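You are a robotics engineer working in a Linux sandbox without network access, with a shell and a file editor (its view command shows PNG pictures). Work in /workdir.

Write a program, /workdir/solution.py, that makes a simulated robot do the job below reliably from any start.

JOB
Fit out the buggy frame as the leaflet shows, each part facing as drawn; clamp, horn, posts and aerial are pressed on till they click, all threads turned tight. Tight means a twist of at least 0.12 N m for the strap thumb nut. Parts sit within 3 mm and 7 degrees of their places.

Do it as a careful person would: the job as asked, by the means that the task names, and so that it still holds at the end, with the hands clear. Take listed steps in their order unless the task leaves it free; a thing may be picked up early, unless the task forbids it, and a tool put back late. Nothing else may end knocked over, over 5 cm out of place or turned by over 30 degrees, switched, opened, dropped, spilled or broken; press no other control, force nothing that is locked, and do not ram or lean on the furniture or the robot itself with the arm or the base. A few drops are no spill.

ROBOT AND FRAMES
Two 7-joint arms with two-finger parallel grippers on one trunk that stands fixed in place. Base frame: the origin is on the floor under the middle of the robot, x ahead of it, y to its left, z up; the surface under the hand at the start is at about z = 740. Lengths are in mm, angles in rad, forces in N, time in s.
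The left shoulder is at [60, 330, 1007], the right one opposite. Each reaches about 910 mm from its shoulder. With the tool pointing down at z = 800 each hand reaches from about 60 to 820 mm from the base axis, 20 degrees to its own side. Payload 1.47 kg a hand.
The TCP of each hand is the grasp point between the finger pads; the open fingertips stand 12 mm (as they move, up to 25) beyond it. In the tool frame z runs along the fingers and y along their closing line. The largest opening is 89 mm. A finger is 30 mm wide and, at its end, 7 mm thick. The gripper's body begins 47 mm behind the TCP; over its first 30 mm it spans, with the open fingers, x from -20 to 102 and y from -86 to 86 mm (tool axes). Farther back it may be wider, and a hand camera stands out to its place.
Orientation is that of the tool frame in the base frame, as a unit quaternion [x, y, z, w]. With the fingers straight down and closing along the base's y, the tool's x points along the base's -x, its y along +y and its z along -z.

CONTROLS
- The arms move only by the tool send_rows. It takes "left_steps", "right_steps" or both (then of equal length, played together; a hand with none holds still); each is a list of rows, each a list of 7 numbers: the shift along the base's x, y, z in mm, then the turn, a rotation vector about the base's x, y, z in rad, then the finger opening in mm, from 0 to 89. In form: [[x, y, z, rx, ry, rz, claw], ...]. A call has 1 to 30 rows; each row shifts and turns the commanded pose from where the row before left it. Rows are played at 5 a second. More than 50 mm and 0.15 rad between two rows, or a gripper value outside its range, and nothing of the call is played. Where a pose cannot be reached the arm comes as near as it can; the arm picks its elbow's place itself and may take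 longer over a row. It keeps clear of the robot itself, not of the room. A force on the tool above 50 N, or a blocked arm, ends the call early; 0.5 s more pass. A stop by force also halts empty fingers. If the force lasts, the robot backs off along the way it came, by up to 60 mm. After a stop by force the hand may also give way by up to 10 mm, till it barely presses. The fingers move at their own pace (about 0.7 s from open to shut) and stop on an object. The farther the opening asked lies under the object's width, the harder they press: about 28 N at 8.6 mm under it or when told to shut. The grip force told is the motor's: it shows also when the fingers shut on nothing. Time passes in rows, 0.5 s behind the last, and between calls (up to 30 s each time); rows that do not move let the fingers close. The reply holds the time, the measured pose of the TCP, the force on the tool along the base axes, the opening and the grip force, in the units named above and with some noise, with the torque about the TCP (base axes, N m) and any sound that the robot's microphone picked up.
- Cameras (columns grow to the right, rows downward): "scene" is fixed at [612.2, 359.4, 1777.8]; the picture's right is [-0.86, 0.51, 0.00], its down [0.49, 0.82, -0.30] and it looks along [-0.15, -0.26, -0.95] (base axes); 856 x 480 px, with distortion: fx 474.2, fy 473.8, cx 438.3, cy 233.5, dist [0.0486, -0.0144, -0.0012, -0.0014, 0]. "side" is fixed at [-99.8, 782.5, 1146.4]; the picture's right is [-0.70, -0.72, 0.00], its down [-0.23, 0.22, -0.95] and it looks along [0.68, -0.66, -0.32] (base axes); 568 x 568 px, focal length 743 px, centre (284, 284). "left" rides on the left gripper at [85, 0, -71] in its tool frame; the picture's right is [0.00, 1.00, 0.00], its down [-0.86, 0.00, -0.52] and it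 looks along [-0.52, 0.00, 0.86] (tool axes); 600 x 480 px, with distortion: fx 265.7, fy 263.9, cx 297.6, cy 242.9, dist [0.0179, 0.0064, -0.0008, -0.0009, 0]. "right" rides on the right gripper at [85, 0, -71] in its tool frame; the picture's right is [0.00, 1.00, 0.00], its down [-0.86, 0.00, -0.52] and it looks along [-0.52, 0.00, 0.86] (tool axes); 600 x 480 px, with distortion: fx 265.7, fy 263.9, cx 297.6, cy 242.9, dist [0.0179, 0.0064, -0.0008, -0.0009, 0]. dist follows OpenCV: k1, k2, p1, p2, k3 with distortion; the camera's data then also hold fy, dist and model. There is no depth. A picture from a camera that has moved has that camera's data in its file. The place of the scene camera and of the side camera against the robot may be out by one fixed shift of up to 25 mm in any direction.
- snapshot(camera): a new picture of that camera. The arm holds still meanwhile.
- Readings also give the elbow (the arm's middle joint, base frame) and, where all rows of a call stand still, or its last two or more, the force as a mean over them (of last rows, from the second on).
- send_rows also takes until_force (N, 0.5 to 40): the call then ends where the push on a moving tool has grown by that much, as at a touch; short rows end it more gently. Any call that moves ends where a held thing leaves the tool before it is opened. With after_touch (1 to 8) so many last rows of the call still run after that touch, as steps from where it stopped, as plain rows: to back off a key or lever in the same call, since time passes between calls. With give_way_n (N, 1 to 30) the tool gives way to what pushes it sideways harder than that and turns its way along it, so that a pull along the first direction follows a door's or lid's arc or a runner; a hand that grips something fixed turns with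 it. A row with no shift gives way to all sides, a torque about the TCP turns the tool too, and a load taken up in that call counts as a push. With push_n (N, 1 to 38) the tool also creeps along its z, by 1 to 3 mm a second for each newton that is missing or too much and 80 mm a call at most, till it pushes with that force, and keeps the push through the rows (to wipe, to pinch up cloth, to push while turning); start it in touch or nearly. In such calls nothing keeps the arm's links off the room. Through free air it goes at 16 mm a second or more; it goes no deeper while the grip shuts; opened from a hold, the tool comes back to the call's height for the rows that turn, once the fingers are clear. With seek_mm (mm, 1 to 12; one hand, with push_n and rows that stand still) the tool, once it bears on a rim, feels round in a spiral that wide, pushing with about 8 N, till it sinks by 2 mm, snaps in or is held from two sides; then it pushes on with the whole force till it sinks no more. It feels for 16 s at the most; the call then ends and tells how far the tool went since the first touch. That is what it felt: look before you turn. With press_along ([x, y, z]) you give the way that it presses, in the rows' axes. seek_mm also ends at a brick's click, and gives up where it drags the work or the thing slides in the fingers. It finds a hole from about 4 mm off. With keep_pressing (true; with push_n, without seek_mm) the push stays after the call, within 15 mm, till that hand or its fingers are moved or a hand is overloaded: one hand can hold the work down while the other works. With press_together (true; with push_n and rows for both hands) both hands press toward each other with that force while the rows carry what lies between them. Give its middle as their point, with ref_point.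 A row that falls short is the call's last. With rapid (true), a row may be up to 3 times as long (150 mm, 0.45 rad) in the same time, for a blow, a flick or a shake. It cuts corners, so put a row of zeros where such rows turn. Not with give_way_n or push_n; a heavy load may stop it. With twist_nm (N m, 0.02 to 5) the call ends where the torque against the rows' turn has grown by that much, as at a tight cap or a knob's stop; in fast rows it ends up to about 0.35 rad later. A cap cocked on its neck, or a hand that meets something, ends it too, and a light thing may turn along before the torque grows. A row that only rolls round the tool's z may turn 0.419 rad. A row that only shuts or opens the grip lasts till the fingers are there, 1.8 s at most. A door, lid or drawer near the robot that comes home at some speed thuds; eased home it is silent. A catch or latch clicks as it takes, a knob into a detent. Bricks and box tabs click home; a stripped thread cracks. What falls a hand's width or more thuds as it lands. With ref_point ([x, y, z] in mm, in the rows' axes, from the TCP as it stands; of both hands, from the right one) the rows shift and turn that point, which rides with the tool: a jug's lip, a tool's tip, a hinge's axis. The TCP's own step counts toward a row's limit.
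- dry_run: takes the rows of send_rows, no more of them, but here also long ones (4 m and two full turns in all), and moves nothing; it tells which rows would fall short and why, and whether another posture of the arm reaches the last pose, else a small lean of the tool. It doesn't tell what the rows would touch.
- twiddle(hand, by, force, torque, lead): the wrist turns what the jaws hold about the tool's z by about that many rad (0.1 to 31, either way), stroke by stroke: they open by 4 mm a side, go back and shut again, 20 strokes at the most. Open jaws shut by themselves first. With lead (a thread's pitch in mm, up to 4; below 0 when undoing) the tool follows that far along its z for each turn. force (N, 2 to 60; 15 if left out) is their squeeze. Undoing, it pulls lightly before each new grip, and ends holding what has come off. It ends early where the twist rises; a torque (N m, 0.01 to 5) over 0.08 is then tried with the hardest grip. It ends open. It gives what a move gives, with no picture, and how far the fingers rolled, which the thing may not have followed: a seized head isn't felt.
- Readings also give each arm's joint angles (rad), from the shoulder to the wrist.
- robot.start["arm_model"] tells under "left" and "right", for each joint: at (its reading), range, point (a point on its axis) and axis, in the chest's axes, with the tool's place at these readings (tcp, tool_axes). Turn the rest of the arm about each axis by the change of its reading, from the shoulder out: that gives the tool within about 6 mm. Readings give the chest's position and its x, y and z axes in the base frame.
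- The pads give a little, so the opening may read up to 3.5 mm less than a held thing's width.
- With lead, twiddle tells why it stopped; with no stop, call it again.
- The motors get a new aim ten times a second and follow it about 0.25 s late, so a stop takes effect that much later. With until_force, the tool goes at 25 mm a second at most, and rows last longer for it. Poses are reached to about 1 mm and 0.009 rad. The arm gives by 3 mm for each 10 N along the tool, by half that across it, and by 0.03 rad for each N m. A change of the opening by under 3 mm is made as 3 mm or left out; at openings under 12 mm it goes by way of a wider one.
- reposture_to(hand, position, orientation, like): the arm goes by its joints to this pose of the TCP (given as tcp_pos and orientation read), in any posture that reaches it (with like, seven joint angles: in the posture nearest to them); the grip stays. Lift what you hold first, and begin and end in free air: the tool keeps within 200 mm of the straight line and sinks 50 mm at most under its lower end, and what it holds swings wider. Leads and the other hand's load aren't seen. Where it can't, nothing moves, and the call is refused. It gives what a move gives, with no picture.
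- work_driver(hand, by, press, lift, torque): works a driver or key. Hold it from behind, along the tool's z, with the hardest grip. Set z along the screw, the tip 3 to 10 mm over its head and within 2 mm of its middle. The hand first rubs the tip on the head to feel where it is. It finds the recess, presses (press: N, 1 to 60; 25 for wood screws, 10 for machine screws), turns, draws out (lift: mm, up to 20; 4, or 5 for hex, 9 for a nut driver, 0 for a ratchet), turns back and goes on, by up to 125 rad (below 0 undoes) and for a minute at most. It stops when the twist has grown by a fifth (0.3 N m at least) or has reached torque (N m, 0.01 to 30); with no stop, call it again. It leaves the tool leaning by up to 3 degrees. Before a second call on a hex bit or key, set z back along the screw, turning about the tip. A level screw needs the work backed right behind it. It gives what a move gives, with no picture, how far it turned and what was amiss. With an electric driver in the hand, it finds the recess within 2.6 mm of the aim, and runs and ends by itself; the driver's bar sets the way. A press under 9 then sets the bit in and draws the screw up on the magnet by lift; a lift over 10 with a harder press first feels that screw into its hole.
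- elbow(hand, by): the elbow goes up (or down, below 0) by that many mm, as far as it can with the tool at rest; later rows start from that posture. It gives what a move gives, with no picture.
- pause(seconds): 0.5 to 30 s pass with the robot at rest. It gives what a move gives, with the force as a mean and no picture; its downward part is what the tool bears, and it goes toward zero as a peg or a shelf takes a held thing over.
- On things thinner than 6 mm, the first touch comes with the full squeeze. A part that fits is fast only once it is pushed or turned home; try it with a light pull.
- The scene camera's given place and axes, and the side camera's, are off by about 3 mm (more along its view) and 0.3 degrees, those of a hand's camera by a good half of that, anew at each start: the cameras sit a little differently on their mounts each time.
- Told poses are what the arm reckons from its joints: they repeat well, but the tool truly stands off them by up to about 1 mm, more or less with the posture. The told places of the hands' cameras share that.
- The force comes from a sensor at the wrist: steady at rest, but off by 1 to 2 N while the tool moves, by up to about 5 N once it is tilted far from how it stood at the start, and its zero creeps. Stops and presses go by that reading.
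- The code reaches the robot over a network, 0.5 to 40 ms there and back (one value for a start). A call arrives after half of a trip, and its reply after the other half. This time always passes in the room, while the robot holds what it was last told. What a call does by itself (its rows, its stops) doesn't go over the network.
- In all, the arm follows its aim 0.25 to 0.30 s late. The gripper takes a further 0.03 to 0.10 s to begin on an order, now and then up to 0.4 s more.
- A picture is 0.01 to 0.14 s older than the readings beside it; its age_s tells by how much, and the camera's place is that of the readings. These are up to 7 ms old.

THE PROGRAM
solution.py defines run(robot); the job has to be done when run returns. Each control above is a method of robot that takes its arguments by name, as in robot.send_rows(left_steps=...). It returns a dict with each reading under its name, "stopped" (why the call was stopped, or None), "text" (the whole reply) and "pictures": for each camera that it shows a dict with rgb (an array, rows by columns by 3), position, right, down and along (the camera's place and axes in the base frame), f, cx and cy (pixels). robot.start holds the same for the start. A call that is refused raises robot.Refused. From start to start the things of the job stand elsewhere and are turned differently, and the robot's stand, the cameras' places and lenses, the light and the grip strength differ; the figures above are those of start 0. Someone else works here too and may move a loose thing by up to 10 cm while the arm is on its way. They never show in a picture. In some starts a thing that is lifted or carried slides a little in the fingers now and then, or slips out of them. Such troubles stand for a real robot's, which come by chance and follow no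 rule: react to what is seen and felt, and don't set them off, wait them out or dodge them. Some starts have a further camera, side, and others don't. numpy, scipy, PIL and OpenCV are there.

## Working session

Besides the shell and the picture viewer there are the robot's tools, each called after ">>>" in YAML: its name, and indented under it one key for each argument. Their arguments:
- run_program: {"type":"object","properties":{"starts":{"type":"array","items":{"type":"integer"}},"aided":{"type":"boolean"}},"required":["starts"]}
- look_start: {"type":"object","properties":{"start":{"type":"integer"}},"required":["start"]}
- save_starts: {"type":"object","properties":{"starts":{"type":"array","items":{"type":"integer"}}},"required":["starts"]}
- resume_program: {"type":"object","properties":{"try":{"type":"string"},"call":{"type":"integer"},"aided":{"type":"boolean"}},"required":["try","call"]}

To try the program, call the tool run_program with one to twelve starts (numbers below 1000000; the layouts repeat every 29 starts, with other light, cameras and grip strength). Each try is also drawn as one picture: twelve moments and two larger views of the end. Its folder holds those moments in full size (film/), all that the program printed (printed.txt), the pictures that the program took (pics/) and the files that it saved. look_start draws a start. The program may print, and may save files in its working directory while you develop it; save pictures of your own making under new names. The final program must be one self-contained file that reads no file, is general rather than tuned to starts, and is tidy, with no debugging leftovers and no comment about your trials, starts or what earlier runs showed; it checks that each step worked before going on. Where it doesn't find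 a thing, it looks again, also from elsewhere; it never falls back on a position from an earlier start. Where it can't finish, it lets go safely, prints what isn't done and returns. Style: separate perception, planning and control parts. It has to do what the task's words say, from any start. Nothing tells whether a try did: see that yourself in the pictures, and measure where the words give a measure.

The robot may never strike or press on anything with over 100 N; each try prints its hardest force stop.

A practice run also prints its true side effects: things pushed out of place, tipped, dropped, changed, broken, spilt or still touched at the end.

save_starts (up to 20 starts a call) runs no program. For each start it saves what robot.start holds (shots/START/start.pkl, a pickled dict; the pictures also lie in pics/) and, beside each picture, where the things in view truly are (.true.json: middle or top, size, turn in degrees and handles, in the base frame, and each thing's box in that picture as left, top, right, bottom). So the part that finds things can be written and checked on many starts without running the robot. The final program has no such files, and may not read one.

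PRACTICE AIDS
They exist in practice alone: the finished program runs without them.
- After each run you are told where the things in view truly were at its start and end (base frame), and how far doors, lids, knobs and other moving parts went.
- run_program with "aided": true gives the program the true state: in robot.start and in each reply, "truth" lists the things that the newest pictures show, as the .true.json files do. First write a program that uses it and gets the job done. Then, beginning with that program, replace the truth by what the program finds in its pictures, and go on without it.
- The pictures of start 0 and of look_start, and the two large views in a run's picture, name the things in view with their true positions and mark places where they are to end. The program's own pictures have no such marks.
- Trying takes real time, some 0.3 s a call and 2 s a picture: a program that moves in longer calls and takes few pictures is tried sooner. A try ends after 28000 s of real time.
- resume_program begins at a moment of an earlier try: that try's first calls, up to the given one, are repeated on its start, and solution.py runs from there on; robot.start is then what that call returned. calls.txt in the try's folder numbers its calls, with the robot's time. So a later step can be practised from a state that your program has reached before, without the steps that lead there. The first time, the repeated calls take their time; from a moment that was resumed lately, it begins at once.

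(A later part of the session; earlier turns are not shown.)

```bash
cd /workdir; cat dev/src/e_planning.py
```

```text
# ======================================================================================
# Planning
# ======================================================================================

DOWN = np.diag([-1.0, 1.0, -1.0])


def tool_pose(position, yaw, lean=(0, 0, 0)):
    """A pose of the tool: turned by yaw from straight down, then leant by a rotation vector."""
    return pose(position, turn(lean) @ turn(Z * yaw) @ DOWN)


def lean_and_yaw(tool):
    across = np.cross(-Z, tool[:3, 2])
    lean = unit(across) * np.arccos(np.clip(-tool[2, 2], -1, 1))
    return lean, yaw_of(turn(-lean) @ tool[:3, :3] @ DOWN)


class Arm:
    """The kinematics of one arm, in the postures that keep its elbow up."""

    def __init__(self, start, side):
        model = start["arm_model"][side]
        chest = pose(start["chest position"], np.array(start["chest axes"]).T)
        self.at = np.array(model["at"])
        self.low, self.high = (np.array(model["range"]) + [0.12, -0.12]).T
        self.points = carry(chest, model["point"])
        self.axes = unit(np.array(model["axis"]) @ chest[:3, :3].T)
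        self.tool = chest @ pose(model["tcp"], np.array(model["tool_axes"]).T)
        self.shoulder = self.points[0]
        self.sense = np.sign(self.axes[0, 2])

    def forward(self, angles):
        """For many postures the tool's pose, and a point on each joint's axis and that axis."""
        moved = np.tile(np.eye(4), (len(angles), 1, 1))
        points, axes = [], []
        for point, axis, by in zip(self.points, self.axes, (angles - self.at).T):
            points.append(moved[:, :3, :3] @ point + moved[:, :3, 3])
            axes.append(moved[:, :3, :3] @ axis)
            step = np.tile(np.eye(4), (len(angles), 1, 1))
            step[:, :3, :3] = turn(np.outer(by, axis))
            step[:, :3, 3] = point - step[:, :3, :3] @ point
            moved = moved @ step
        return moved @ self.tool, np.stack(points, 1), np.stack(axes, 1)

    def bearing(self, tools):
        """The direction from the shoulder to the wrist."""
        wrist = tools[..., :3, 3] - 250 * tools[..., :3, 2] - self.shoulder
        return np.arctan2(wrist[..., 1], wrist[..., 0])

    def solve(self, tools, span=638):
        """For many poses of the tool: the joint angles, and if they serve."""
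        angles = np.tile([0, 0.1, 0, 1.7, 0, 1.2, 0], (len(tools), 1)).astype(float)
        angles[:, 0] = self.sense * self.bearing(tools)
        facing = np.arctan2(tools[:, 0, 1], -tools[:, 1, 1])
        angles[:, 6] = angles[:, 0] - self.sense * facing
        free = [0, 1, 3, 4, 5, 6]
        for _ in range(16):
            reached, points, axes = self.forward(angles)
            miss = np.hstack([tools[:, :3, 3] - reached[:, :3, 3],
                              300 * rotvec_of(tools[:, :3, :3] @ reached[:, :3, :3].transpose(0, 2, 1))])
            rates = np.dstack([np.cross(axes, reached[:, None, :3, 3] - points), 300 * axes])[:, free]
            step = np.linalg.solve(rates @ rates.transpose(0, 2, 1) + 100 * np.eye(6),
                                   rates @ miss[..., None])[..., 0]
            angles[:, free] += step / np.maximum(np.abs(step).max(1, keepdims=True) / 0.5, 1)
        angles[:, 6] = wrapped(angles[:, 6])
        good = ((np.abs(miss).max(1) < 0.5) & np.all((angles > self.low) & (angles < self.high), 1)
                & (angles[:, 3] < 2.9) & (angles[:, 5] > 0.3) & (np.abs(angles[:, 4]) < 2.0)
                & (np.linalg.norm(points[:, 5] - self.shoulder, axis=1) < span))
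        return angles, good

    def winding(self, start, angles, goal, goal_angles):
        """The change of yaw from start to goal that keeps the last joint within its range."""
        rough = (self.sense * (angles[6] - goal_angles[6])
                 + wrapped(self.bearing(goal) - self.bearing(start)))
        return rough + wrapped(lean_and_yaw(goal)[1] - lean_and_yaw(start)[1] - rough)


def between(start, goal, winding=None, step=40.0):
    """Poses of the tool, one for each row, that lead evenly from start to goal."""
    (lean, yaw), (last_lean, last_yaw) = lean_and_yaw(start), lean_and_yaw(goal)
    winding = wrapped(last_yaw - yaw) if winding is None else winding
    shift, tilt = goal[:3, 3] - start[:3, 3], last_lean - lean
    swing = np.hypot(winding, np.linalg.norm(tilt)) + 0.5 * np.linalg.norm(tilt)
    count = int(np.ceil(max(np.linalg.norm(shift) / step, swing / 0.14) - 1e-4))
    return [tool_pose(start[:3, 3] + k * shift, yaw + k * winding, lean + k * tilt)
            for k in np.arange(1, count + 1) / max(count, 1)]


PLAY = 12    # how much wider than a thing the fingers come to it
RELEASE = 4  # and leave it


@functools.cache
def grips_of(name):
    """The ways to hold a thing: the tool's poses in its axes, the widths, and how poor each grip is."""
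    kind, tools, widths, costs = KINDS[name], [], [], []
    skin = kind.shape.skin[::len(kind.shape.skin) // 400 + 1]
    for number, (point, line, width) in enumerate(kind.pinches):
        line = unit(line)
        first = -Z if abs(line[2]) < 0.9 else X
        for angle, side in itertools.product(np.radians(np.arange(0, 360, 10)), (1, -1)):
            along = turn(line * angle) @ first
            axes = np.array([np.cross(side * line, along), side * line, along]).T
            local = (skin - point) @ axes
            wide = local[np.abs(local[:, 1]) > width / 2 + 0.8]
            for depth, offset in itertools.product((4.5, 6, 7.5, 11), (0, 6, -6, 9, -9, 11, -11)):
                tcp = np.array([offset, 0, depth - fingertip(width)])
                if np.any((np.abs(wide[:, 0] - offset) < 17.5) & (wide[:, 2] < depth + 1.5)):
                    continue
                behind = local[local[:, 2] < tcp[2] - 40] - tcp
                if min(PALM.distance(behind, 6).min(initial=6), CASING.distance(behind, 6).min(initial=6)) < 6:
                    continue
                tools.append(pose(point + axes @ tcp, axes))
                widths.append(width)
                costs.append(0.5 * max(8 - min(depth - 1.8, 14.4 - abs(offset)), 0) + 0.05 * abs(offset)
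                             - 0.02 * depth + number)
    return np.array(tools), np.array(widths), np.array(costs)


def spread(solids, spacing):
    """Points on the faces and edges of solids."""
    shape = Shape(solids, spacing / 1.5)
    points = np.vstack([shape.corners, shape.edge_points, shape.skin])
    return points[np.unique(np.round(points / spacing), axis=0, return_index=True)[1]]


class Terrain:
    """The heights of all that the gripper has to keep clear of."""

    FINGERS = np.vstack([FINGER.corners, FINGER.edge_points[::3]])
    LINKS = spread(LINK.solids, 12)
    BODY = spread(PALM.solids + CASING.solids + [peg("white", 0, 0, -290, -185, 55, sides=12)], 16)

    def __init__(self, scene, *without):
        self.known = FINE.heights(scene.bodies(*without), scene.level)
        unknown = cv2.resize(scene.unknown, FINE.size[::-1], interpolation=cv2.INTER_NEAREST)
        self.heights = np.maximum(self.known, unknown)
        self.near, self.wide = (cv2.dilate(self.heights, np.ones((size, size))) for size in (3, 17))

    @staticmethod
    def over(heights, tools, points):
        """For each pose of the tool, how high its lowest point is over the heights."""
        points = points @ tools[:, :3, :3].transpose(0, 2, 1) + tools[:, None, :3, 3]
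        return (points[..., 2] - heights[FINE.index(points)]).min(1)

    def clearances(self, tools, openings, heights):
        """How far the fingers are over the given heights, and the rest of the gripper over the widened ones."""
        openings = np.broadcast_to(openings, len(tools))
        tips = np.c_[0 * openings, openings / 2, fingertip(openings)][:, None]
        fingers, links = (np.hstack([points + tips, (points + tips) * (1, -1, 1)])
                          for points in (self.FINGERS, self.LINKS))
        return (self.over(heights, tools, fingers),
                np.minimum(self.over(self.wide, tools, links), self.over(self.wide, tools, self.BODY)))

    def admits(self, tools, widths, play):
        """Whether the gripper can close at these poses, and come there with its fingers opened by play."""
        good = np.ones(len(tools), bool)
        for back, wider in ((0, 0), (0, play), (12, play), (30, play), (60, play)):
            some = np.flatnonzero(good)
            fingers, body = self.clearances(tools[some] @ pose(-back * Z), np.minimum(widths[some] + wider, 89),
                                            self.near)
            good[some] = (fingers > 0.8) & (body > 5)
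        return good


@dataclass
class Leg:
    """One pick and put: by which hand, with which grip, and from and to which poses of the thing."""
    side: str
    grip: np.ndarray
    width: float
    source: np.ndarray = None
    target: np.ndarray = None
    cost: float = 0.0
    last: bool = True


class Stances:
    """For one arm and each grip, the best of some poses of a thing; closely checked only on demand."""

    def __init__(self, planner, side, places, play, extra=0.0, stiff=3):
        self.planner, self.arm, self.places, self.play = planner, planner.arms[side], np.array(places), play
        tools = self.places[:, None] @ planner.grips
        tilt = np.arccos(np.clip(-tools[..., 2, 2], -1, 1))
        roll = np.abs(tools[..., 2, 1])
        span = np.linalg.norm(tools[..., :3, 3] - 250 * tools[..., :3, 2] - self.arm.shoulder, axis=-1)
        lowest = (tools[..., 2, 3] + fingertip(planner.widths) * tools[..., 2, 2] - 13.5 * np.abs(tools[..., 2, 0])
                  - planner.widths / 2 * roll)
        good = ((tilt < 1.25) & (tools[..., 2, 0] > -0.7) & (span < 730) & (span > 170)
                & (lowest > planner.scene.level))
        self.costs = np.where(good, stiff * (tilt + 2 * roll) + np.maximum(span - 640, 0) / 60
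                              + np.maximum(300 - span, 0) / 40 + np.reshape(extra, (-1, 1)), np.inf)
        self.sure = np.zeros(self.costs.shape, bool)

    def check(self, grips):
        """Tries the cheapest poses for these grips against the terrain and the arm's reach."""
        doubtful = np.where(self.sure[:, grips], np.inf, self.costs[:, grips])
        doubtful[np.argsort(np.argsort(doubtful, 0), 0) >= 4] = np.inf
        at, by = np.nonzero(doubtful < np.where(self.sure[:, grips], self.costs[:, grips], np.inf).min(0))
        by = grips[by]
        tools = self.places[at] @ self.planner.grips[by]
        good = self.planner.terrain.admits(tools, self.planner.widths[by], self.play)
        for poses in (tools, tools + pose(60 * Z) - np.eye(4)):
            if good.any():
                good[good] = self.arm.solve(poses[good])[1]
        self.sure[at, by] = True
        self.costs[at[~good], by[~good]] = np.inf


class Planner:
    """Chooses hands, grips and resting places that take a thing to its seat."""

    def __init__(self, arms, scene, thing, step, favours, held=None):
        """favours adds a cost to each hand; held is the leg under way, if the thing is in a hand."""
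        self.scene, self.thing, self.step, self.favours = scene, thing, step, favours
        self.arms = {held.side: arms[held.side]} if held else arms
        self.terrain = Terrain(scene, thing)
        self.grips, self.widths, self.costs = grips_of(thing.name)
        if held:
            self.grips, self.widths, self.costs = held.grip[None], np.array([held.width]), np.zeros(1)
        self.picks = self.stances([thing.place] if held else thing.kind.variants(thing.place), PLAY)
        self.seats = self.stances(thing.kind.variants(scene.seat(step)), RELEASE, 0, 5)
        for side in self.arms:
            if held:
                self.picks[side].costs[:], self.picks[side].sure[:] = 0, True
            if step.fastening == "thread":
                off_axis = np.linalg.norm(self.grips[:, :2, 3] + 15 * self.grips[:, :2, 2], axis=1)
                self.seats[side].costs[:, (self.grips[:, 2, 2] > -0.997) | (off_axis > 2)] = np.inf
        self.held = held

    def stances(self, *details):
        return {side: Stances(self, side, *details) for side in self.arms}

    def leg(self, picks, puts):
        """The cheapest leg from one of the picks to one of the puts."""
        while True:
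            totals = {side: self.costs + picks[side].costs.min(0) + puts[side].costs.min(0) + self.favours[side]
                      for side in self.arms}
            side = min(totals, key=lambda side: totals[side].min())
            order = np.argsort(totals[side])[:min(40, np.isfinite(totals[side]).sum())]
            if not len(order):
                return None
            ends = picks[side], puts[side]
            chosen = [end.costs[:, order[0]].argmin() for end in ends]
            doubtful = [end for end, at in zip(ends, chosen) if not end.sure[at, order[0]]]
            if not doubtful:
                return Leg(side, self.grips[order[0]], self.widths[order[0]],
                           *(end.places[at] for end, at in zip(ends, chosen)), totals[side][order[0]])
            doubtful[0].check(order)

    def spots(self):
        """Some free places on the table, the handiest first."""
        scene = self.scene
        free = scene.bare * ROUGH.shrunk(scene.top, 12) * (scene.unknown <= scene.level)
        free[ROUGH.heights(scene.bodies(self.thing), scene.level) > scene.level] = 0
        room = cv2.distanceTransform(free, cv2.DIST_L2, 5) * ROUGH.cell - max(self.thing.kind.shape.radius, 22)
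        handy = np.array([420.0, 0.7 * scene.seat(self.step)[1, 3] + 0.3 * self.thing.middle[1]])
        costs = np.where(room > 8, np.linalg.norm(ROUGH.centres - handy, axis=-1) + 10 * np.maximum(30 - room, 0),
                         np.inf)
        for _ in range(5):
            if np.isfinite(costs.min()):
                spot = ROUGH.centres[np.unravel_index(costs.argmin(), costs.shape)]
                costs[ROUGH.around(spot, 70) > 0] = np.inf
                yield spot

    def relay(self):
        """A leg to a place on the table from which the seat is easier to reach."""
        kind, level, fallback = self.thing.kind, self.scene.level, None
        yaws = np.arange(12) * np.pi / 6
        for down in sorted(kind.rests, key=lambda down: unit(down) @ self.step.seat[2, :3]):
            stands = kind.stands if np.array_equal(down, -Z) and kind.stands else [(down, 0, 0)]
            for spot in self.spots():
                puts = self.stances([kind.resting(tipped, *spot, level + drop, yaw)
                                     for yaw in yaws for tipped, drop, _ in stands],
                                    RELEASE, [cost for _ in yaws for _, _, cost in stands])
                while leg := self.leg(self.picks, puts):
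                    leg.last, fallback = False, fallback or leg
                    number = np.abs(puts[leg.side].places - leg.target).sum((1, 2)).argmin() // len(stands)
                    rested = kind.resting(down, *spot, level, yaws[number])
                    if self.held or self.leg(self.stances(kind.variants(rested), PLAY), self.seats):
                        return leg
                    for put in puts.values():
                        put.costs[number * len(stands):(number + 1) * len(stands)] = np.inf
        return fallback

    def plan(self):
        return self.leg(self.picks, self.seats) or self.relay()


def vantage(hands, terrain, point, distance, earlier):
    """The handiest side and pose of the tool to see a point from, other than from earlier places."""
    best = np.inf, None, None
    for hand in hands:
        outward = unit(np.cross(point - hand.arm.shoulder, Z))
        tools = np.array([tool_pose(point, yaw, lean * outward) for yaw in np.arange(12) * np.pi / 6
                          for lean in (0, 0.3, 0.6)])
        eyes = point - distance * tools[:, :3, :3] @ unit((-0.35, 0, 1))
        tools[:, :3, 3] = eyes - tools[:, :3, :3] @ hand.camera.mount[:3, 3]
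        sights = point + np.linspace(0.3, 1, 12)[:, None, None] * (eyes - point)
        angles, good = hand.arm.solve(tools)
        good &= (np.minimum(*terrain.clearances(tools, 89, terrain.wide)) > 20)
        good &= np.all(sights[..., 2] > terrain.heights[FINE.index(sights)], 0)
        costs = np.abs(angles - hand.angles).max(1) + hand.parked + 6 * (1 + tools[:, 2, 2])
        for eye in earlier:
            costs += 12 * np.maximum(0.6 - np.linalg.norm(unit(eyes - point) - unit(eye - point), axis=1), 0)
        costs[~good] = np.inf
        best = min(best, (costs.min(), hand, tools[costs.argmin()]), key=lambda choice: choice[0])
    return best[1:]


def rows_along(corners):
    """Poses of the tool, one for each row, through corners given as (pose, change of yaw to it)."""
    return [tool for (start, _), (goal, winding) in zip(corners, corners[1:])
            for tool in between(start, goal, winding)]


def way(arm, start, angles, goal, opening, load, terrain):
    """Poses of the tool from start to goal over the things, and round the leaflets if need be."""
    winding = arm.winding(start, angles, goal, arm.solve(goal[None])[0][0])
    (lean, yaw), (last_lean, _) = lean_and_yaw(start), lean_and_yaw(goal)
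    best = np.inf, None
    for rise, pull in itertools.product((0, 25, 50, 80, 120, 170), (0, 70, 150, 250)):
        cruise = max(start[2, 3], goal[2, 3]) + rise
        ends = [np.r_[tool[:2, 3], cruise] for tool in (start, goal)]
        inner = [end + unit((arm.shoulder - end) * (1, 0.3, 0)) * min(pull, max(end[0] - 380, 0)) for end in ends]
        corners = [(start, 0)] + [(tool_pose(place, yaw, lean), 0) for place in (ends[0], inner[0])]
        corners += [(tool_pose(inner[1], yaw + winding, last_lean), winding),
                    (tool_pose(ends[1], yaw + winding, last_lean), 0), (goal, 0)]
        tools = rows_along(corners)
        if len(tools) >= best[0]:
            continue
        halves = np.array([half for a, b in zip([start] + tools, tools)
                           for half in between(a, b, step=14)])
        gaps = np.minimum(*terrain.clearances(halves, opening, terrain.wide))
        if load is not None:
            gaps = np.minimum(gaps, terrain.over(terrain.wide, halves, load))
        aside = np.minimum(*(np.linalg.norm(halves[:, :2, 3] - tool[:2, 3], axis=1)
                             + 100 * np.abs(halves[:, :3, :3] - tool[:3, :3]).max((1, 2)) for tool in (start, goal)))
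        cost = len(tools) + 5 * np.where(aside > 2, np.minimum(18, 4 + aside / 2) - gaps, 0).max(initial=0)
        if cost < best[0]:
            cost += 10 * (~arm.solve(np.array(tools), 646)[1]).sum()
            best = min(best, (cost, tools), key=lambda pair: pair[0])
    return best[1]
```

```bash
cd /workdir; cat dev/src/f_control.py
```

```text
# ======================================================================================
# Control
# ======================================================================================

class Mishap(Exception):
    """A move or a check went wrong; the step can be tried anew."""


class Hand:
    """One arm with its gripper and camera."""

    def __init__(self, robot, side):
        self.robot, self.side = robot, side
        self.out = 1 if side == "left" else -1
        self.arm = Arm(robot.start, side)
        self.thing = self.hold = self.width = None  # what it holds, its pose in the tool's axes, its width
        self.read(robot.start)
        self.camera = Camera()
        self.claw = 89.0
        self.parked = False

    def read(self, reply):
        self.reply = reply
        orientation = Rotation.from_quat(reply[self.side + "_orientation"])
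        self.tool = pose(reply[self.side + "_tcp_pos"], orientation.as_matrix())
        self.angles = np.array(reply[self.side + "_joint angles"])
        self.opening = reply[self.side + "_opening"]
        if self.thing:
            self.thing.place = self.tool @ self.hold
        return reply["stopped"]

    def play(self, tools, claw=None, **options):
        """Goes through poses of the tool, one for each row; tells why it stopped early, if it did."""
        self.claw = self.claw if claw is None else float(np.clip(claw, 0, 89))
        self.parked = False
        rows = [[*(b[:3, 3] - a[:3, 3]), *rotvec_of(b[:3, :3] @ a[:3, :3].T), self.claw]
                for a, b in zip([self.tool] + tools, tools)]
        for first in range(0, len(rows), 30):
            stopped = self.read(self.robot.send_rows(**{self.side + "_steps": rows[first:first + 30]}, **options))
            if stopped:
                return stopped
        return None

    def follow(self, tools, claw=None):
        """Goes through poses in free air and comes to rest at the last one."""
        stopped = self.play(tools + tools[-1:], claw)
        if stopped:
            raise Mishap(f"the {self.side} hand was stopped: {stopped}")
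        if np.linalg.norm(self.tool[:3, 3] - tools[-1][:3, 3]) > 6 or angle_between(self.tool, tools[-1]) > 0.06:
            raise Mishap(f"the {self.side} hand fell short")

    def go(self, goal, claw=None, step=30):
        self.follow(between(self.tool, goal, step=step) or [goal], claw)

    def feel(self, goal, force, step):
        """Goes to a pose till it touches; tells whether it did."""
        return bool(self.play(between(self.tool, goal, step=step) or [goal], until_force=force))

    def grip(self, claw):
        self.play([self.tool] * 2, claw)

    def look(self):
        picture = self.robot.snapshot(camera=self.side)["pictures"][self.side]
        return View(picture, self.camera, self.tool, self.opening)

    def raise_elbow(self):
        if abs(self.angles[2]) > 0.5:
            self.read(self.robot.elbow(hand=self.side, by=150))


class Job:
    """Fits the parts one after the other."""

    # Where the left hand looks from at first: place, yaw and lean. The right one mirrors it.
    SURVEY = [((340, 130, 980), 0, 0), ((340, 390, 980), 0.6, 0), ((540, 300, 1000), 1.57, 0),
              ((540, 50, 1000), 1.57, 0), ((590, 130, 1040), 3.14, 0.42), ((590, 400, 1040), 3.14, 0.42)]

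    def __init__(self, robot):
        self.robot = robot
        self.hands = {side: Hand(robot, side) for side in ("left", "right")}
        self.arms = {side: hand.arm for side, hand in self.hands.items()}
        self.scene, self.done = None, []
        self.last_seen, self.false_leads = {}, {}

    # ---- getting about

    def travel(self, hand, goal, claw=None):
        for other in self.hands.values():
            if other is not hand:
                self.park(other)
        self.move(hand, goal, claw)

    def move(self, hand, goal, claw=None):
        hand.raise_elbow()
        if self.scene is None:
            winding = hand.arm.winding(hand.tool, hand.angles, goal, hand.arm.solve(goal[None])[0][0])
            return hand.follow(between(hand.tool, goal, winding) or [goal], claw)
        load = few_points(hand.thing.kind.shape, hand.hold, 150) if hand.thing else None
        opening = hand.opening if claw is None else max(claw, hand.opening)
        hand.follow(way(hand.arm, hand.tool, hand.angles, goal, opening, load,
                        Terrain(self.scene, hand.thing)) or [goal], claw)

    def park(self, hand):
        if not hand.parked:
            yaw = hand.out * np.clip(hand.out * lean_and_yaw(hand.tool)[1], 0.5, 3.0)
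            self.move(hand, tool_pose((330, 490 * hand.out, 1000), yaw))
            hand.parked = True

    # ---- looking

    def survey(self):
        views = []
        for hand in self.hands.values():
            own = []
            for (x, y, z), yaw, lean in self.SURVEY:
                self.travel(hand, tool_pose((x, y * hand.out, z), yaw * hand.out, -lean * Y), 89)
                own.append(hand.look())
            hand.camera.calibrate(own)
            views += own
        self.scene = Scene(views, 740.0)
        self.scene.take_stock(views)
        if not self.scene.named("frame"):
            raise Mishap("the frame is not found")

    def look_at(self, point, distance, earlier=()):
        """A view of a point by whichever hand gets there best; a hand that holds something keeps the turn."""
        hands = [hand for hand in self.hands.values() if hand.thing] or self.hands.values()
        hand, tool = vantage(hands, Terrain(self.scene), point, distance, [view.eye for view in earlier])
        if hand is None:
            return []
        self.travel(hand, tool, None if hand.thing else 89)
        return [hand.look()]

    def hunt(self, name):
        """Looks for a thing round where it was last, and then all over the table."""
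        scene = self.scene
        middle = scene.named("frame")[0].middle * (1, 1, 0) + scene.level * Z
        last = self.last_seen.get(name, middle)
        points = [middle + (x, y, 0) for x in (-220, -30, 160) for y in (-350, -120, 110, 340)]
        points.sort(key=lambda point: np.linalg.norm(point - last))
        views = []
        for point in [last * (1, 1, 0) + scene.level * Z] * 2 * (name in self.last_seen) + points:
            views += self.look_at(point, 270, views[-1:])
            if views:
                scene.review(views[-1], point)
                region = ROUGH.around(point, 220) * ROUGH.grown(scene.top, 16) * (scene.unknown < scene.level + 60)
                for place in self.false_leads.get(name, []):
                    region *= 1 - ROUGH.around(place, 25)
                if scene.find([name], views[-1:], region, 0.5, usual=False):
                    return
        raise Mishap(f"the {name} is not found")

    def forget(self, thing):
        self.scene.things.remove(thing)
        self.last_seen[thing.name] = thing.middle

    def check_frame(self, hand, view, near):
        """Brings the frame's pose up to date from a close view; looks for it if it has moved."""
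        scene = self.scene
        frame = scene.named("frame")[0]
        others = view.gripper + scene.bodies(frame)
        fit = fit_pose(frame.kind.shape, frame.place, [view], (3, 3, 0.6, 0.003, 0.003, 0.02), [others],
                       pivot=carry(inverse(frame.place), near), reach=14)
        self.note("frame", fit, frame.place, near)
        if fit.share > 0.4:
            return scene.move_frame(fit.place)
        views = self.look_at(frame.middle, 300)
        found = search("frame", frame.kind.rests, views, ROUGH.around(frame.middle, 170),
                       np.full(ROUGH.size, scene.level), [], 4)
        if found and found[0].score > 0.3:
            scene.move_frame(found[0].place)
        raise Mishap("the frame was not where it had been")

    def note(self, name, fit, before, near):
        change = fit.place @ inverse(before)
        print(f"{name} {fit.share:.2f}/{fit.count}", *(carry(change, near) - near).round(1), "|",
              *np.degrees(rotvec_of(change[:3, :3])).round(1), end="; ")

    def check_hold(self, hand, view):
        """Measures how the held thing lies in the fingers; its depth is kept unless it clearly slid."""
        thing, pads = hand.thing, (fingertip(hand.opening) - 6) * Z
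        firm, slid = (fit_pose(thing.kind.shape, thing.place, [view], freedom, [view.gripper + self.scene.bodies(thing)],
                               hand.tool[:3, :3], carry(inverse(hand.hold), pads), reach)
                      for freedom, reach in (((1.5, 0.6, 0.15, 0.012, 0.05, 0.015), 10),
                                             ((4, 0.6, 4, 0.02, 0.2, 0.02), 24)))
        for name, fit in (("firm", firm), ("slid", slid)):
            self.note(name, Fit(inverse(hand.tool) @ fit.place, fit.share, fit.count), hand.hold, pads)
        fit = slid if slid.share > firm.share + 0.15 else firm
        if fit.share > 0.4:
            hand.hold, thing.place = inverse(hand.tool) @ fit.place, fit.place
        print()

    # ---- picking up and putting down

    def plan(self, thing, step, held=None):
        favours = {side: 1.0 * hand.parked for side, hand in self.hands.items()}
        leg = Planner(self.arms, self.scene, thing, step, favours, held).plan()
        if leg is None:
            raise Mishap(f"there is no way to take the {thing.name} to its seat")
        return leg

    def study(self, thing):
        """Fits a thing that may lean to two close views."""
        views = self.look_at(thing.middle, 170)
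        views += self.look_at(thing.middle, 170, views)
        before = thing.place
        if not views or not self.scene.refit(thing, views):
            self.forget(thing)
            raise Mishap(f"the {thing.name} is not where it was")
        self.note("studied", Fit(thing.place, thing.score), before, thing.middle)

    def approach(self, thing, step):
        """Brings a hand over the thing and measures where that lies; gives the leg to go with it."""
        if self.scene.unsettled(thing):
            self.study(thing)
        leg = self.plan(thing, step)
        for _ in range(4):
            hand = self.hands[leg.side]
            self.travel(hand, leg.source @ leg.grip @ pose(-60 * Z), min(leg.width + 34, 89))
            view = hand.look()
            self.scene.review(view, thing.middle, thing)
            before = thing.place
            if not self.scene.refit(thing, [view]):
                self.forget(thing)
                self.scene.find([thing.name], [view], ROUGH.around(thing.middle, 130), 0.6)
                raise Mishap(f"the {thing.name} is not where it was")
            self.note("lying", Fit(thing.place, thing.score), before, thing.middle)
            leg = self.plan(thing, step)
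            hover = leg.source @ leg.grip @ pose(-60 * Z)
            if (leg.side == hand.side and np.linalg.norm(hover[:3, 3] - hand.tool[:3, 3]) < 25
                    and angle_between(hover, hand.tool) < 0.4):
                return leg
        raise Mishap(f"no grip on the {thing.name} holds good")

    def pick(self, thing, leg):
        hand = self.hands[leg.side]
        goal = leg.source @ leg.grip
        hand.go(goal @ pose(-45 * Z), leg.width + PLAY)
        touched = hand.feel(goal, 4, 4)
        if np.linalg.norm(hand.tool[:3, 3] - goal[:3, 3]) < 3:
            if touched:
                hand.go(shifted(hand.tool, 0.8 * Z))
            hand.grip(0)
            print("grip", leg.width, hand.opening, touched)
            if leg.width - 4 < hand.opening < leg.width + 2:
                off = carry(inverse(hand.tool), goal[:3, 3]) * (1, 0, 1)
                hand.thing, hand.hold, hand.width = thing, pose(off) @ inverse(leg.grip), leg.width
                hand.follow(between(hand.tool, shifted(hand.tool, 16 * Z), step=6) + [shifted(hand.tool, 45 * Z)])
                return self.check_hold(hand, hand.look())
            hand.grip(max(leg.width, hand.opening) + PLAY)
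        hand.go(hand.tool @ pose(-60 * Z))
        self.forget(thing)
        raise Mishap(f"the fingers missed the {thing.name}")

    def let_go(self, hand):
        """Opens as far as there is room, and backs off along the fingers."""
        terrain, width = Terrain(self.scene, hand.thing), np.array([hand.width])
        hand.thing = None
        hand.grip(hand.width + next((play for play in (PLAY, 8) if terrain.admits(hand.tool[None], width, play)),
                                    RELEASE))
        hand.follow([hand.tool @ pose(-back * Z) for back in (5, 15, 35, 60)])

    def put(self, hand, target):
        thing = hand.thing
        self.travel(hand, shifted(target, 30 * Z) @ inverse(hand.hold))
        view = hand.look()
        self.check_hold(hand, view)
        goal = target @ inverse(hand.hold)
        hand.go(shifted(goal, 8 * Z))
        print("put", hand.feel(shifted(goal, -2 * Z), 3, 1), (hand.tool[:3, 3] - goal[:3, 3]).round(1))
        self.let_go(hand)
        self.forget(thing)
        print([(t.score, t.place[2, :3].round(2)) for t in
               self.scene.find([thing.name], [hand.look()], ROUGH.around(thing.middle, 50), 0.55, usual=False)])

    # ---- seating

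    def aim(self, hand, step, variant):
        """Measures the frame and the held thing in one view; gives the tool's pose that seats the thing."""
        view = hand.look()
        self.check_frame(hand, view, self.scene.seat(step)[:3, 3])
        self.check_hold(hand, view)
        return self.scene.seat(step) @ variant @ inverse(hand.hold)

    def seat(self, hand, target, step):
        thing, variant = hand.thing, inverse(self.scene.seat(step)) @ target
        self.travel(hand, shifted(target, (step.entry + 20) * Z) @ inverse(hand.hold))
        goal = self.aim(hand, step, variant)
        for _ in range(3):
            hand.go(shifted(goal, (step.entry + 4) * Z))
            goal = self.aim(hand, step, variant)
            if np.linalg.norm((hand.tool[:2, 3] - goal[:2, 3])) < 0.8 and angle_between(hand.tool, goal) < 0.02:
                break
        hand.go(shifted(goal, (step.entry + 3) * Z))
        touched = hand.feel(shifted(goal, -3 * Z), 4, 1.5)
        print("down", touched, (hand.tool[:3, 3] - goal[:3, 3]).round(1))
        if step.fastening == "click":
            hand.play([hand.tool] * 8, push_n=38, press_along=[0, 0, -1])
            print("pressed", (hand.tool[:3, 3] - goal[:3, 3]).round(1), hand.reply["text"])
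        if step.fastening == "thread":
            for _ in range(4):
                hand.read(self.robot.twiddle(hand=hand.side, by=31, force=15, torque=0.2, lead=1.0))
                print("twiddled", (hand.tool[:3, 3] - goal[:3, 3]).round(1), hand.reply["text"], list(hand.reply))
                if hand.reply["stopped"]:
                    break
        self.let_go(hand)
        thing.seated = True
        view = hand.look()
        self.check_frame(hand, view, goal[:3, 3])
        fit = fit_pose(thing.kind.shape, self.scene.seat(step), [view], (1.5, 1.5, 0.5, 0.02, 0.02, 0.05),
                       [view.gripper + self.scene.bodies(thing)])
        self.note("seated", fit, self.scene.seat(step), goal[:3, 3])
        print()
        thing.place = fit.place

    def advance(self, step):
        """Takes a step's part one leg on its way; tells whether it is seated then."""
        hand = next((hand for hand in self.hands.values() if hand.thing), None)
        if hand is None:
            if all(thing.seated for thing in self.scene.named(step.name)):
                self.hunt(step.name)
            thing = min((thing for thing in self.scene.named(step.name) if not thing.seated),
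                        key=lambda thing: np.linalg.norm(thing.middle - self.scene.seat(step)[:3, 3]))
            leg = self.approach(thing, step)
            hand = self.hands[leg.side]
            print(f"\n== {step.name}: {leg.side} w{leg.width} last {leg.last} t={hand.reply['clock']}",
                  [round(np.degrees(np.arccos(-(p @ leg.grip)[2, 2] * 0.99999))) for p in (leg.source, leg.target)])
            self.pick(thing, leg)
        else:
            leg = self.plan(hand.thing, step, Leg(hand.side, inverse(hand.hold), hand.width))
        if leg.last:
            self.seat(hand, leg.target, step)
        else:
            self.put(hand, leg.target)
        return leg.last

    def fit(self, step):
        for _ in range(12):
            try:
                if self.advance(step):
                    return
            except Mishap as mishap:
                print(f"!! {step.name}: {mishap}")
                for hand in self.hands.values():
                    if hand.thing and abs(hand.opening - hand.width) > 4:
                        self.forget(hand.thing)
                        hand.thing = None
        raise Mishap(f"the {step.name} could not be fitted")


def run(robot):
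    job = Job(robot)
    job.survey()
    print("missing", job.scene.missing())
    for step in STEPS:
        job.fit(step)
    for hand in job.hands.values():
        job.park(hand)
```

```bash
cd /workdir; cat dev/lib.py dev/show.py dev/t_plan.py dev/t2.py dev/both.sh; ls runs
```

```text
import glob,os,json,sys
for _f in sorted(glob.glob('/workdir/dev/src/*.py')):
    exec(compile(open(_f).read(),_f,'exec'))
def loadpic(path):
    p=json.load(open(path[:-4]+'.json')); p['rgb']=cv2.imread(path)[...,::-1].copy(); return p
def draw(view,shape,place,others=(),k=3,pad=15,im=None):
    o=Outline(view,shape,place,others)
    if not len(o.local): return np.zeros((10,10,3),np.uint8)
    off,tr=o.offsets(o.strengths(3),np.zeros(len(o.local)),1.2)
    lo=np.maximum(o.pixels.min(0)-pad,0).astype(int); hi=(o.pixels.max(0)+pad).astype(int)
    im=np.clip(255*(np.clip(view.rgb[lo[1]:hi[1],lo[0]:hi[0],::-1],0,255)/255)**0.75,0,255).astype(np.uint8)
    if k>20: k=k/max(im.shape[:2])
    im=cv2.resize(im,None,fx=k,fy=k,interpolation=cv2.INTER_CUBIC)
    for p,t,f in zip(o.pixels,tr,off):
        q=((p-lo+0.5)*k-0.5)
        cv2.circle(im,tuple(int(round(v)) for v in q),1,(0,255,0) if t>0.3 and abs(f)<1 else (255,0,255),-1)
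    return im
import pickle,time
np.set_printoptions(suppress=True,linewidth=200,precision=3)
def quat_pose(p,q): return pose(p,Rotation.from_quat(q).as_matrix())
def load_survey(s,run='012',verbose=False):
    st,log=pickle.load(open(f'/workdir/runs/{run}_start{s}/survey.pkl','rb')); views=[]; cams={}
    for h in ('left','right'):
        cam=cams[h]=Camera()
        vs=[View(p,cam,T,o) for side,p,T,o,q in log if side==h]
        fit=cam.calibrate([v for v in vs if v.opening>88])
        for v in vs: v.place=v.tool@cam.mount
        C=inverse(Camera().mount)@cam.mount
        if verbose: print(s,h,'share',round(fit.share,2),fit.count,'corr',C[:3,3],rotvec_of(C[:3,:3])*1000,'mount',cam.mount[:3,3])
        views+=vs
    return st,views,cams
TRUE={'servo':'steering servo','receiver':'receiver','controller':'speed controller','motor':'buggy motor','pack':'drive pack','horn':'servo horn','clamp':'motor clamp','buffer':'front buffer','strap':'pack strap','brace':'buffer brace','nut':'strap thumb nut','tall stay':'tall blue damper stay','short stay':'short red damper stay','post':'body post'}
def truth(s):
    T={}
    for f in glob.glob(f'/workdir/shots/{s%29}/pics/000_*.true.json'):
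        for t in json.load(open(f))['things']: T[(t['name'],tuple(t['centre']))]=t
    return list(T.values())
def off_truth(th,T):
    c=[t for t in T if t['name']==TRUE.get(th.name)]
    if not c: return f'{th.middle.round(0)} {np.degrees(yaw_of(th.place)):.0f}'
    t=min(c,key=lambda t:np.linalg.norm(th.middle-t['centre'])); d=np.linalg.norm(th.middle-t['centre'])
    return f'{d:.1f}'
class Run:
    def __init__(s,name):
        s.dir=glob.glob(f'/workdir/runs/{name}*')[0]; s.looks,s.scene_dict,s.start=pickle.load(open(s.dir+'/looks.pkl','rb'))
        s.files=[f for f in sorted(glob.glob(s.dir+'/pics/*.png'),key=lambda f:int(os.path.basename(f).split('_')[0])) if not os.path.basename(f).startswith('000') and ('left' in f or 'right' in f)]
        s.files=s.files[len(s.files)-len(s.looks):]
    def view(s,n):
        l=s.looks[n]; cam=Camera.__new__(Camera); cam.__dict__.update({k:l[k] for k in ('mount','table','window')})
        return View(loadpic(s.files[n]),cam,l['tool'],l['opening'])
    def scene(s,n,when='before'):
        l=s.looks[n]; d=l.get(when) or s.looks[n+1]['before']; sc=Scene.__new__(Scene); sc.__dict__.update(s.scene_dict); sc.things=[Thing(*t) for t in d['things']]
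        held=None
        if d['held'] is not None: held=sc.things[d['held']]; held.place=l['tool']@d['hold']
        return sc,held
def tile(ims,cols,size=330):
    out=[]
    for im in ims:
        k=size/max(im.shape[:2]); im=cv2.resize(im,None,fx=k,fy=k) if abs(k-1)>0.02 else im
        t=np.zeros((size,size,3),np.uint8); t[:im.shape[0],:im.shape[1]]=im[:size,:size]; out.append(t)
    while len(out)%cols: out.append(out[0]*0)
    return np.vstack([np.hstack(out[i:i+cols]) for i in range(0,len(out),cols)])

def told_place(picture):
    u, _, v = np.linalg.svd(np.array([picture["right"], picture["down"], picture["along"]]).T)
    return pose(picture["position"], u @ v)
"""show.py RUN n[:name] ...  name: thing name, 'held' or 'raw'; draws the state after the look"""
from lib import *
r=Run(sys.argv[1]); ims=[]; size=int(os.environ.get('SIZE',330))
for a in sys.argv[2:]:
    n,_,name=a.partition(':'); n=int(n); v=r.view(n); sc,held=r.scene(n,os.environ.get('WHEN','after'))
    if name=='raw': im=np.clip(255*(np.clip(v.rgb[...,::-1],0,255)/255)**0.8,0,255).astype(np.uint8)
    else:
        th=held if name in ('','held') else min(sc.named(name.replace('_',' ')),key=lambda t:np.linalg.norm(t.middle-v.tool[:3,3]))
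        im=draw(v,*th.body,v.gripper+sc.bodies(th),k=size,pad=20)
    cv2.putText(im,a,(2,12),0,0.45,(255,255,0),1); ims.append(im)
cv2.imwrite('/workdir/out/m1.png',tile(ims,min(len(ims),int(os.environ.get('COLS',4))),size))
from lib import *
def load_scene(s):
    d=pickle.load(open(f'out/scene{s%29}.pkl','rb')); sc=Scene.__new__(Scene); sc.__dict__.update(d); sc.things=[Thing(*t) for t in d['things']]
    st=pickle.load(open(f'shots/{s%29}/start.pkl','rb'))
    return sc,{h:Arm(st,h) for h in ('left','right')}
def desc(l):
    t=lambda p:int(round(np.degrees(np.arccos(np.clip(-(p@l.grip)[2,2],-1,1)))))
    return f"{l.side[0]}{l.width:.0f}:{t(l.source)}/{t(l.target)}({l.cost:.0f})"
if __name__=='__main__':
  for s in [int(a) for a in sys.argv[2:]]:
    sc,arms=load_scene(s); out=[]; T0=time.time()
    for step in STEPS:
        th=[t for t in sc.named(step.name) if not t.seated]
        if not th: out.append(step.name+' MISSING'); continue
        th=th[0]; txt=step.name+' '; t0=time.time()
        for k in range(4):
            l=Planner(arms,sc,th,step,dict.fromkeys(arms,0)).plan()
            if not l: txt+='NONE'; break
            txt+=desc(l)
            if l.last: break
            th.place=l.target
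            down=-th.place[2,:3]; d=max(th.kind.rests,key=lambda r:unit(r)@down)
            th.place=th.kind.resting(d,*th.middle[:2],740,0); th.place=turned(th.place,Z*yaw_of(l.target@inverse(th.place)),th.middle)
        th.place=sc.seat(step); th.seated=True
        dt=time.time()-t0
        if os.environ.get("V"): print(txt,round(dt,1),flush=True)
        if k or dt>4 or not l or l.cost>6: out.append(txt+f' {dt:.0f}s')
    print(s,round(time.time()-T0),' | '.join(out))
from lib import *
ims=[]
for s in [int(a) for a in sys.argv[2:]]:
    st,views,cams=load_survey(s); T=truth(s); t0=time.time()
    sc=Scene(views,740.); sc.take_stock(views)
    print(s,round(time.time()-t0),'missing',sc.missing(),'|'.join(f'{t.name} {t.score:.2f} {off_truth(t,T)}' for t in sc.things if t.score<0.6 or (t.name in TRUE and float(off_truth(t,T))>4)))
    H=ROUGH.heights(sc.bodies(),740.)
    im=np.dstack([np.clip((sc.unknown-740)*1.+80*(sc.unknown>740),0,255),sc.bare*80+sc.top*40,np.clip((H-740)*3+100*(H>740),0,255)]).astype(np.uint8)
    ims.append(im[::-1,::-1])
    pickle.dump(sc.__dict__|{'things':[(t.name,t.place,t.score) for t in sc.things]},open(f'out/scene{s%29}.pkl','wb'))
while len(ims)%4: ims.append(ims[0]*0)
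cv2.imwrite(f'out/m{sys.argv[1]}.png',np.vstack([np.hstack(ims[i:i+4]) for i in range(0,len(ims),4)]))
# usage: both.sh script "starts A" "starts B"
python3 dev/$1 1 $2 > out/a.txt 2>&1 & python3 dev/$1 2 $3 > out/b.txt 2>&1; wait; cat out/a.txt out/b.txt
python3 -c "
import cv2,numpy as np
cv2.imwrite('out/m1.png',np.vstack([cv2.imread('out/m1.png'),cv2.imread('out/m2.png')]))" 2>/dev/null
003_start0
004_start0
005_start0
006_start0
007_start0
008_start0
009_start0
010_start0
011_start0
011_start6
012_start0
012_start22
012_start24
012_start28
012_start3
012_start4
012_start6
012_start7
013_start0
014_start0
015_start0
```

View /workdir/start0/pics/000_scene.png

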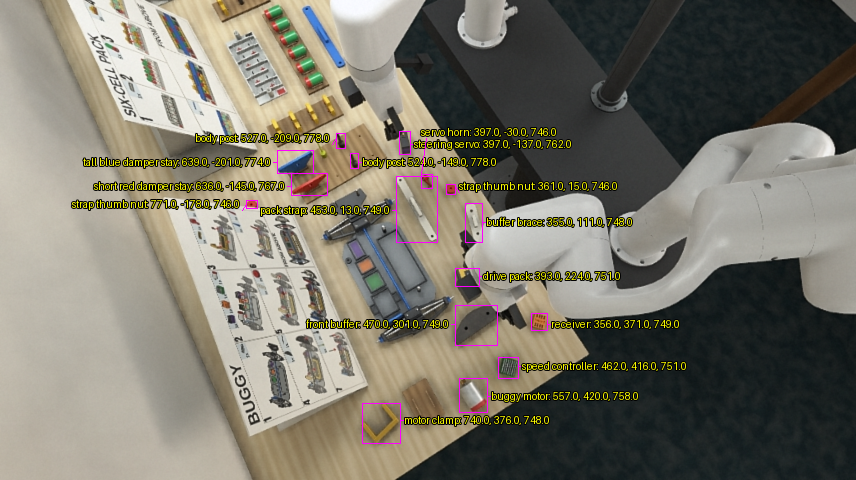

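```bash
cd /workdir; ls out | head -80; ls runs/015_start0; cat runs/015_start0/printed.txt | tail -60; cat runs/015_start0/calls.txt | tail -30
```

```text
a.txt
b.txt
frame.pkl
h51.png
h52.png
h53.png
joint.pkl
lay0.png
lay1.png
leaf1.png
leaf2.png
leaf3.png
leaf4.png
leaf5.png
leaf6.png
leaf7.png
leaf8.png
leaf9.png
leafb2.png
leafb3.png
leafb5.png
leafb6.png
leafb8.png
leafb9.png
m1.png
m2.png
m3.png
scene0.pkl
scene22.pkl
scene24.pkl
scene28.pkl
scene3.pkl
scene4.pkl
scene6.pkl
scene7.pkl
calls.txt
film
film.png
looks.pkl
pics
printed.txt
solution.py
down True [ 0.8  0.  -0. ]
#22 frame 0.77/626 0.0 0.1 -0.2 | 0.0 -0.1 0.0; seated 0.96/150 0.4 -0.1 -0.1 | -0.6 0.2 -0.3; 
#23 lying 0.69/0 0.4 0.4 -0.1 | 0.0 0.0 1.2; #24 lying 0.71/0 -1.6 0.6 -0.1 | 0.0 0.0 0.1; #25 lying 0.67/0 1.7 -0.8 -0.1 | 0.0 0.0 -0.0; #26 !! controller: the controller is not where it was
#27 #28 lying 0.69/0 0.1 -0.4 -0.1 | 0.0 0.0 0.3; 
== controller: left w32 last True t=171.1 [0, 0]
grip 32 31.8 False
#29 firm 0.66/318 -0.1 -1.8 0.1 | -0.1 2.2 -0.0; slid 0.65/316 -0.8 -1.8 1.1 | -0.2 0.5 -0.1; 
#30 frame 0.56/576 1.8 1.0 0.0 | -0.1 -0.0 -0.1; firm 0.68/299 -0.3 -0.1 0.1 | -0.1 -0.8 -0.2; slid 0.64/294 -1.8 -0.2 1.6 | 0.1 -2.1 -0.2; 
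#31 frame 0.55/460 0.0 0.1 0.4 | -0.0 0.2 -0.0; firm 0.73/287 -0.2 -0.0 0.1 | -0.1 -0.3 -0.1; slid 0.66/296 -1.5 -0.1 1.5 | 0.2 -1.3 0.1; 
down True [ 0.5 -0.2  6.9]
#32 frame 0.70/661 -0.3 -0.0 -0.4 | -0.0 -0.1 0.0; seated 0.64/283 -0.2 -1.8 -0.2 | 0.1 -0.1 -0.3; 
#33 lying 0.62/0 1.2 0.9 -1.5 | 0.0 -2.8 -2.4; 
== motor: left w36 last True t=190.2 [3, 0]
grip 36 35.1 False
#34 firm 0.58/104 -0.3 1.5 -0.0 | 0.1 -0.3 0.6; slid 0.62/100 -0.1 1.5 -0.3 | 0.2 -0.4 0.8; 
#35 frame 0.78/622 -1.7 -1.1 -0.2 | 0.0 -0.1 0.1; firm 0.81/95 1.5 -1.7 -0.1 | -0.2 0.1 -0.6; slid 0.66/93 1.9 -1.9 -0.7 | -0.2 1.5 -0.9; 
#36 frame 0.73/613 -0.2 -0.0 -0.1 | 0.0 0.0 0.0; firm 0.89/90 0.1 -0.0 -0.0 | -0.0 -0.2 -0.1; slid 0.89/90 0.1 -0.0 -0.1 | -0.1 -0.2 -0.1; 
#37 frame 0.70/627 -0.0 0.0 0.1 | 0.0 0.0 -0.0; firm 0.92/91 0.1 0.1 -0.0 | -0.0 0.1 -0.0; slid 0.91/91 0.2 0.1 -0.1 | -0.0 0.1 -0.1; 
down True [-0.4  0.  -0.4]
#38 frame 0.83/733 0.0 -0.1 0.1 | 0.0 -0.0 -0.0; seated 0.90/104 -1.1 -0.7 0.1 | -0.1 -0.0 -0.0; 
#39 lying 0.79/0 1.1 -2.1 -0.1 | 0.0 0.1 -0.1; 
== pack: left w46 last True t=217.5 [0, 0]
grip 46 45.9 False
#40 firm 0.80/470 -0.5 1.2 0.0 | -0.1 -0.7 -0.1; slid 0.80/470 -0.5 1.2 0.0 | -0.1 -0.7 -0.1; 
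#41 frame 0.56/309 2.3 0.7 0.3 | -0.1 -0.0 0.1; firm 0.82/425 -2.1 0.9 -0.0 | 0.0 -0.0 0.3; slid 0.83/428 -2.4 0.8 0.6 | -0.1 -0.4 0.1; 
#42 frame 0.43/343 -0.2 -0.0 -0.2 | 0.0 0.0 -0.0; firm 0.78/406 0.2 -0.3 -0.0 | -0.0 0.1 -0.1; slid 0.75/409 0.3 -0.3 -0.2 | -0.0 0.2 -0.1; 
#43 frame 0.39/322 -0.2 0.5 -0.0 | -0.1 -0.0 -0.0; #44 !! pack: the frame was not where it had been
#45 frame 0.62/314 -2.0 -0.8 0.4 | 0.1 -0.0 -0.0; firm 0.83/405 1.6 -2.1 0.1 | -0.0 0.1 -0.0; slid 0.39/412 -0.1 -0.6 7.8 | -0.5 1.7 -0.4; 
#46 frame 0.60/336 0.1 0.1 -0.4 | -0.1 -0.1 -0.0; firm 0.65/420 -0.3 0.0 -0.1 | 0.0 0.1 0.0; slid 0.78/419 -0.8 -0.0 0.9 | -0.1 -0.6 -0.0; 
down True [-0.2 -0.3  0.3]
#47 frame 0.80/497 0.1 0.0 -0.1 | 0.0 0.1 0.0; seated 0.93/280 -0.1 -0.5 0.2 | 0.2 0.1 0.3; 
#48 lying 0.79/0 1.6 0.5 -0.1 | -0.0 0.0 -0.2; 
== horn: left w31.6 last False t=254.6 [0, 67]
grip 31.6 31.8 False
#49 firm 0.72/98 -0.0 1.8 0.0 | -0.4 -0.2 -0.6; slid 0.79/98 -1.4 1.8 2.1 | -1.0 -4.1 -0.8; 
#50 firm 0.69/87 0.9 -1.8 0.1 | 0.1 4.9 1.3; slid 0.76/88 -1.0 -1.9 3.6 | 0.5 -2.2 1.4; 
put True [-0.3 -0.   2.8]
#51 []
#52 #53 lying 0.63/0 0.8 -2.4 -7.3 | 0.8 6.8 -0.8; !! horn: there is no way to take the horn to its seat
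!! horn: there is no way to take the horn to its seat
!! horn: there is no way to take the horn to its seat
!! horn: there is no way to take the horn to its seat
!! horn: there is no way to take the horn to its seat
!! horn: there is no way to take the horn to its seat
!! horn: there is no way to take the horn to its seat
!! horn: there is no way to take the horn to its seat
!! horn: there is no way to take the horn to its seat
!! horn: there is no way to take the horn to its seat
!! horn: there is no way to take the horn to its seat
Traceback (most recent call last):
  File "solution.py", line 1766, in run
    try: _run(robot)
         ~~~~^^^^^^^
  File "solution.py", line 1735, in run
    job.fit(step)
    ~~~~~~~^^^^^^
  File "solution.py", line 1727, in fit
    raise Mishap(f"the {step.name} could not be fitted")
<run_path>.Mishap: the horn could not be fitted

129 241.1 s send_rows
130 242.3 s send_rows
131 242.3 s snapshot
132 243.5 s send_rows
133 243.6 s snapshot
134 244.8 s send_rows
135 247.5 s send_rows
136 248.7 s send_rows
137 250.3 s send_rows
138 250.3 s snapshot
139 254.6 s send_rows
140 254.6 s snapshot
141 255.9 s send_rows
142 258.9 s send_rows
143 260.3 s send_rows
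144 261.8 s send_rows
145 261.9 s snapshot
146 267.5 s send_rows
147 267.6 s snapshot
148 268.6 s send_rows
149 270.9 s send_rows
150 272.1 s send_rows
151 273.6 s send_rows
152 273.7 s snapshot
153 276.1 s elbow
154 281.6 s send_rows
155 281.6 s snapshot
156 284.5 s elbow
157 290.5 s send_rows
158 290.6 s snapshot
```

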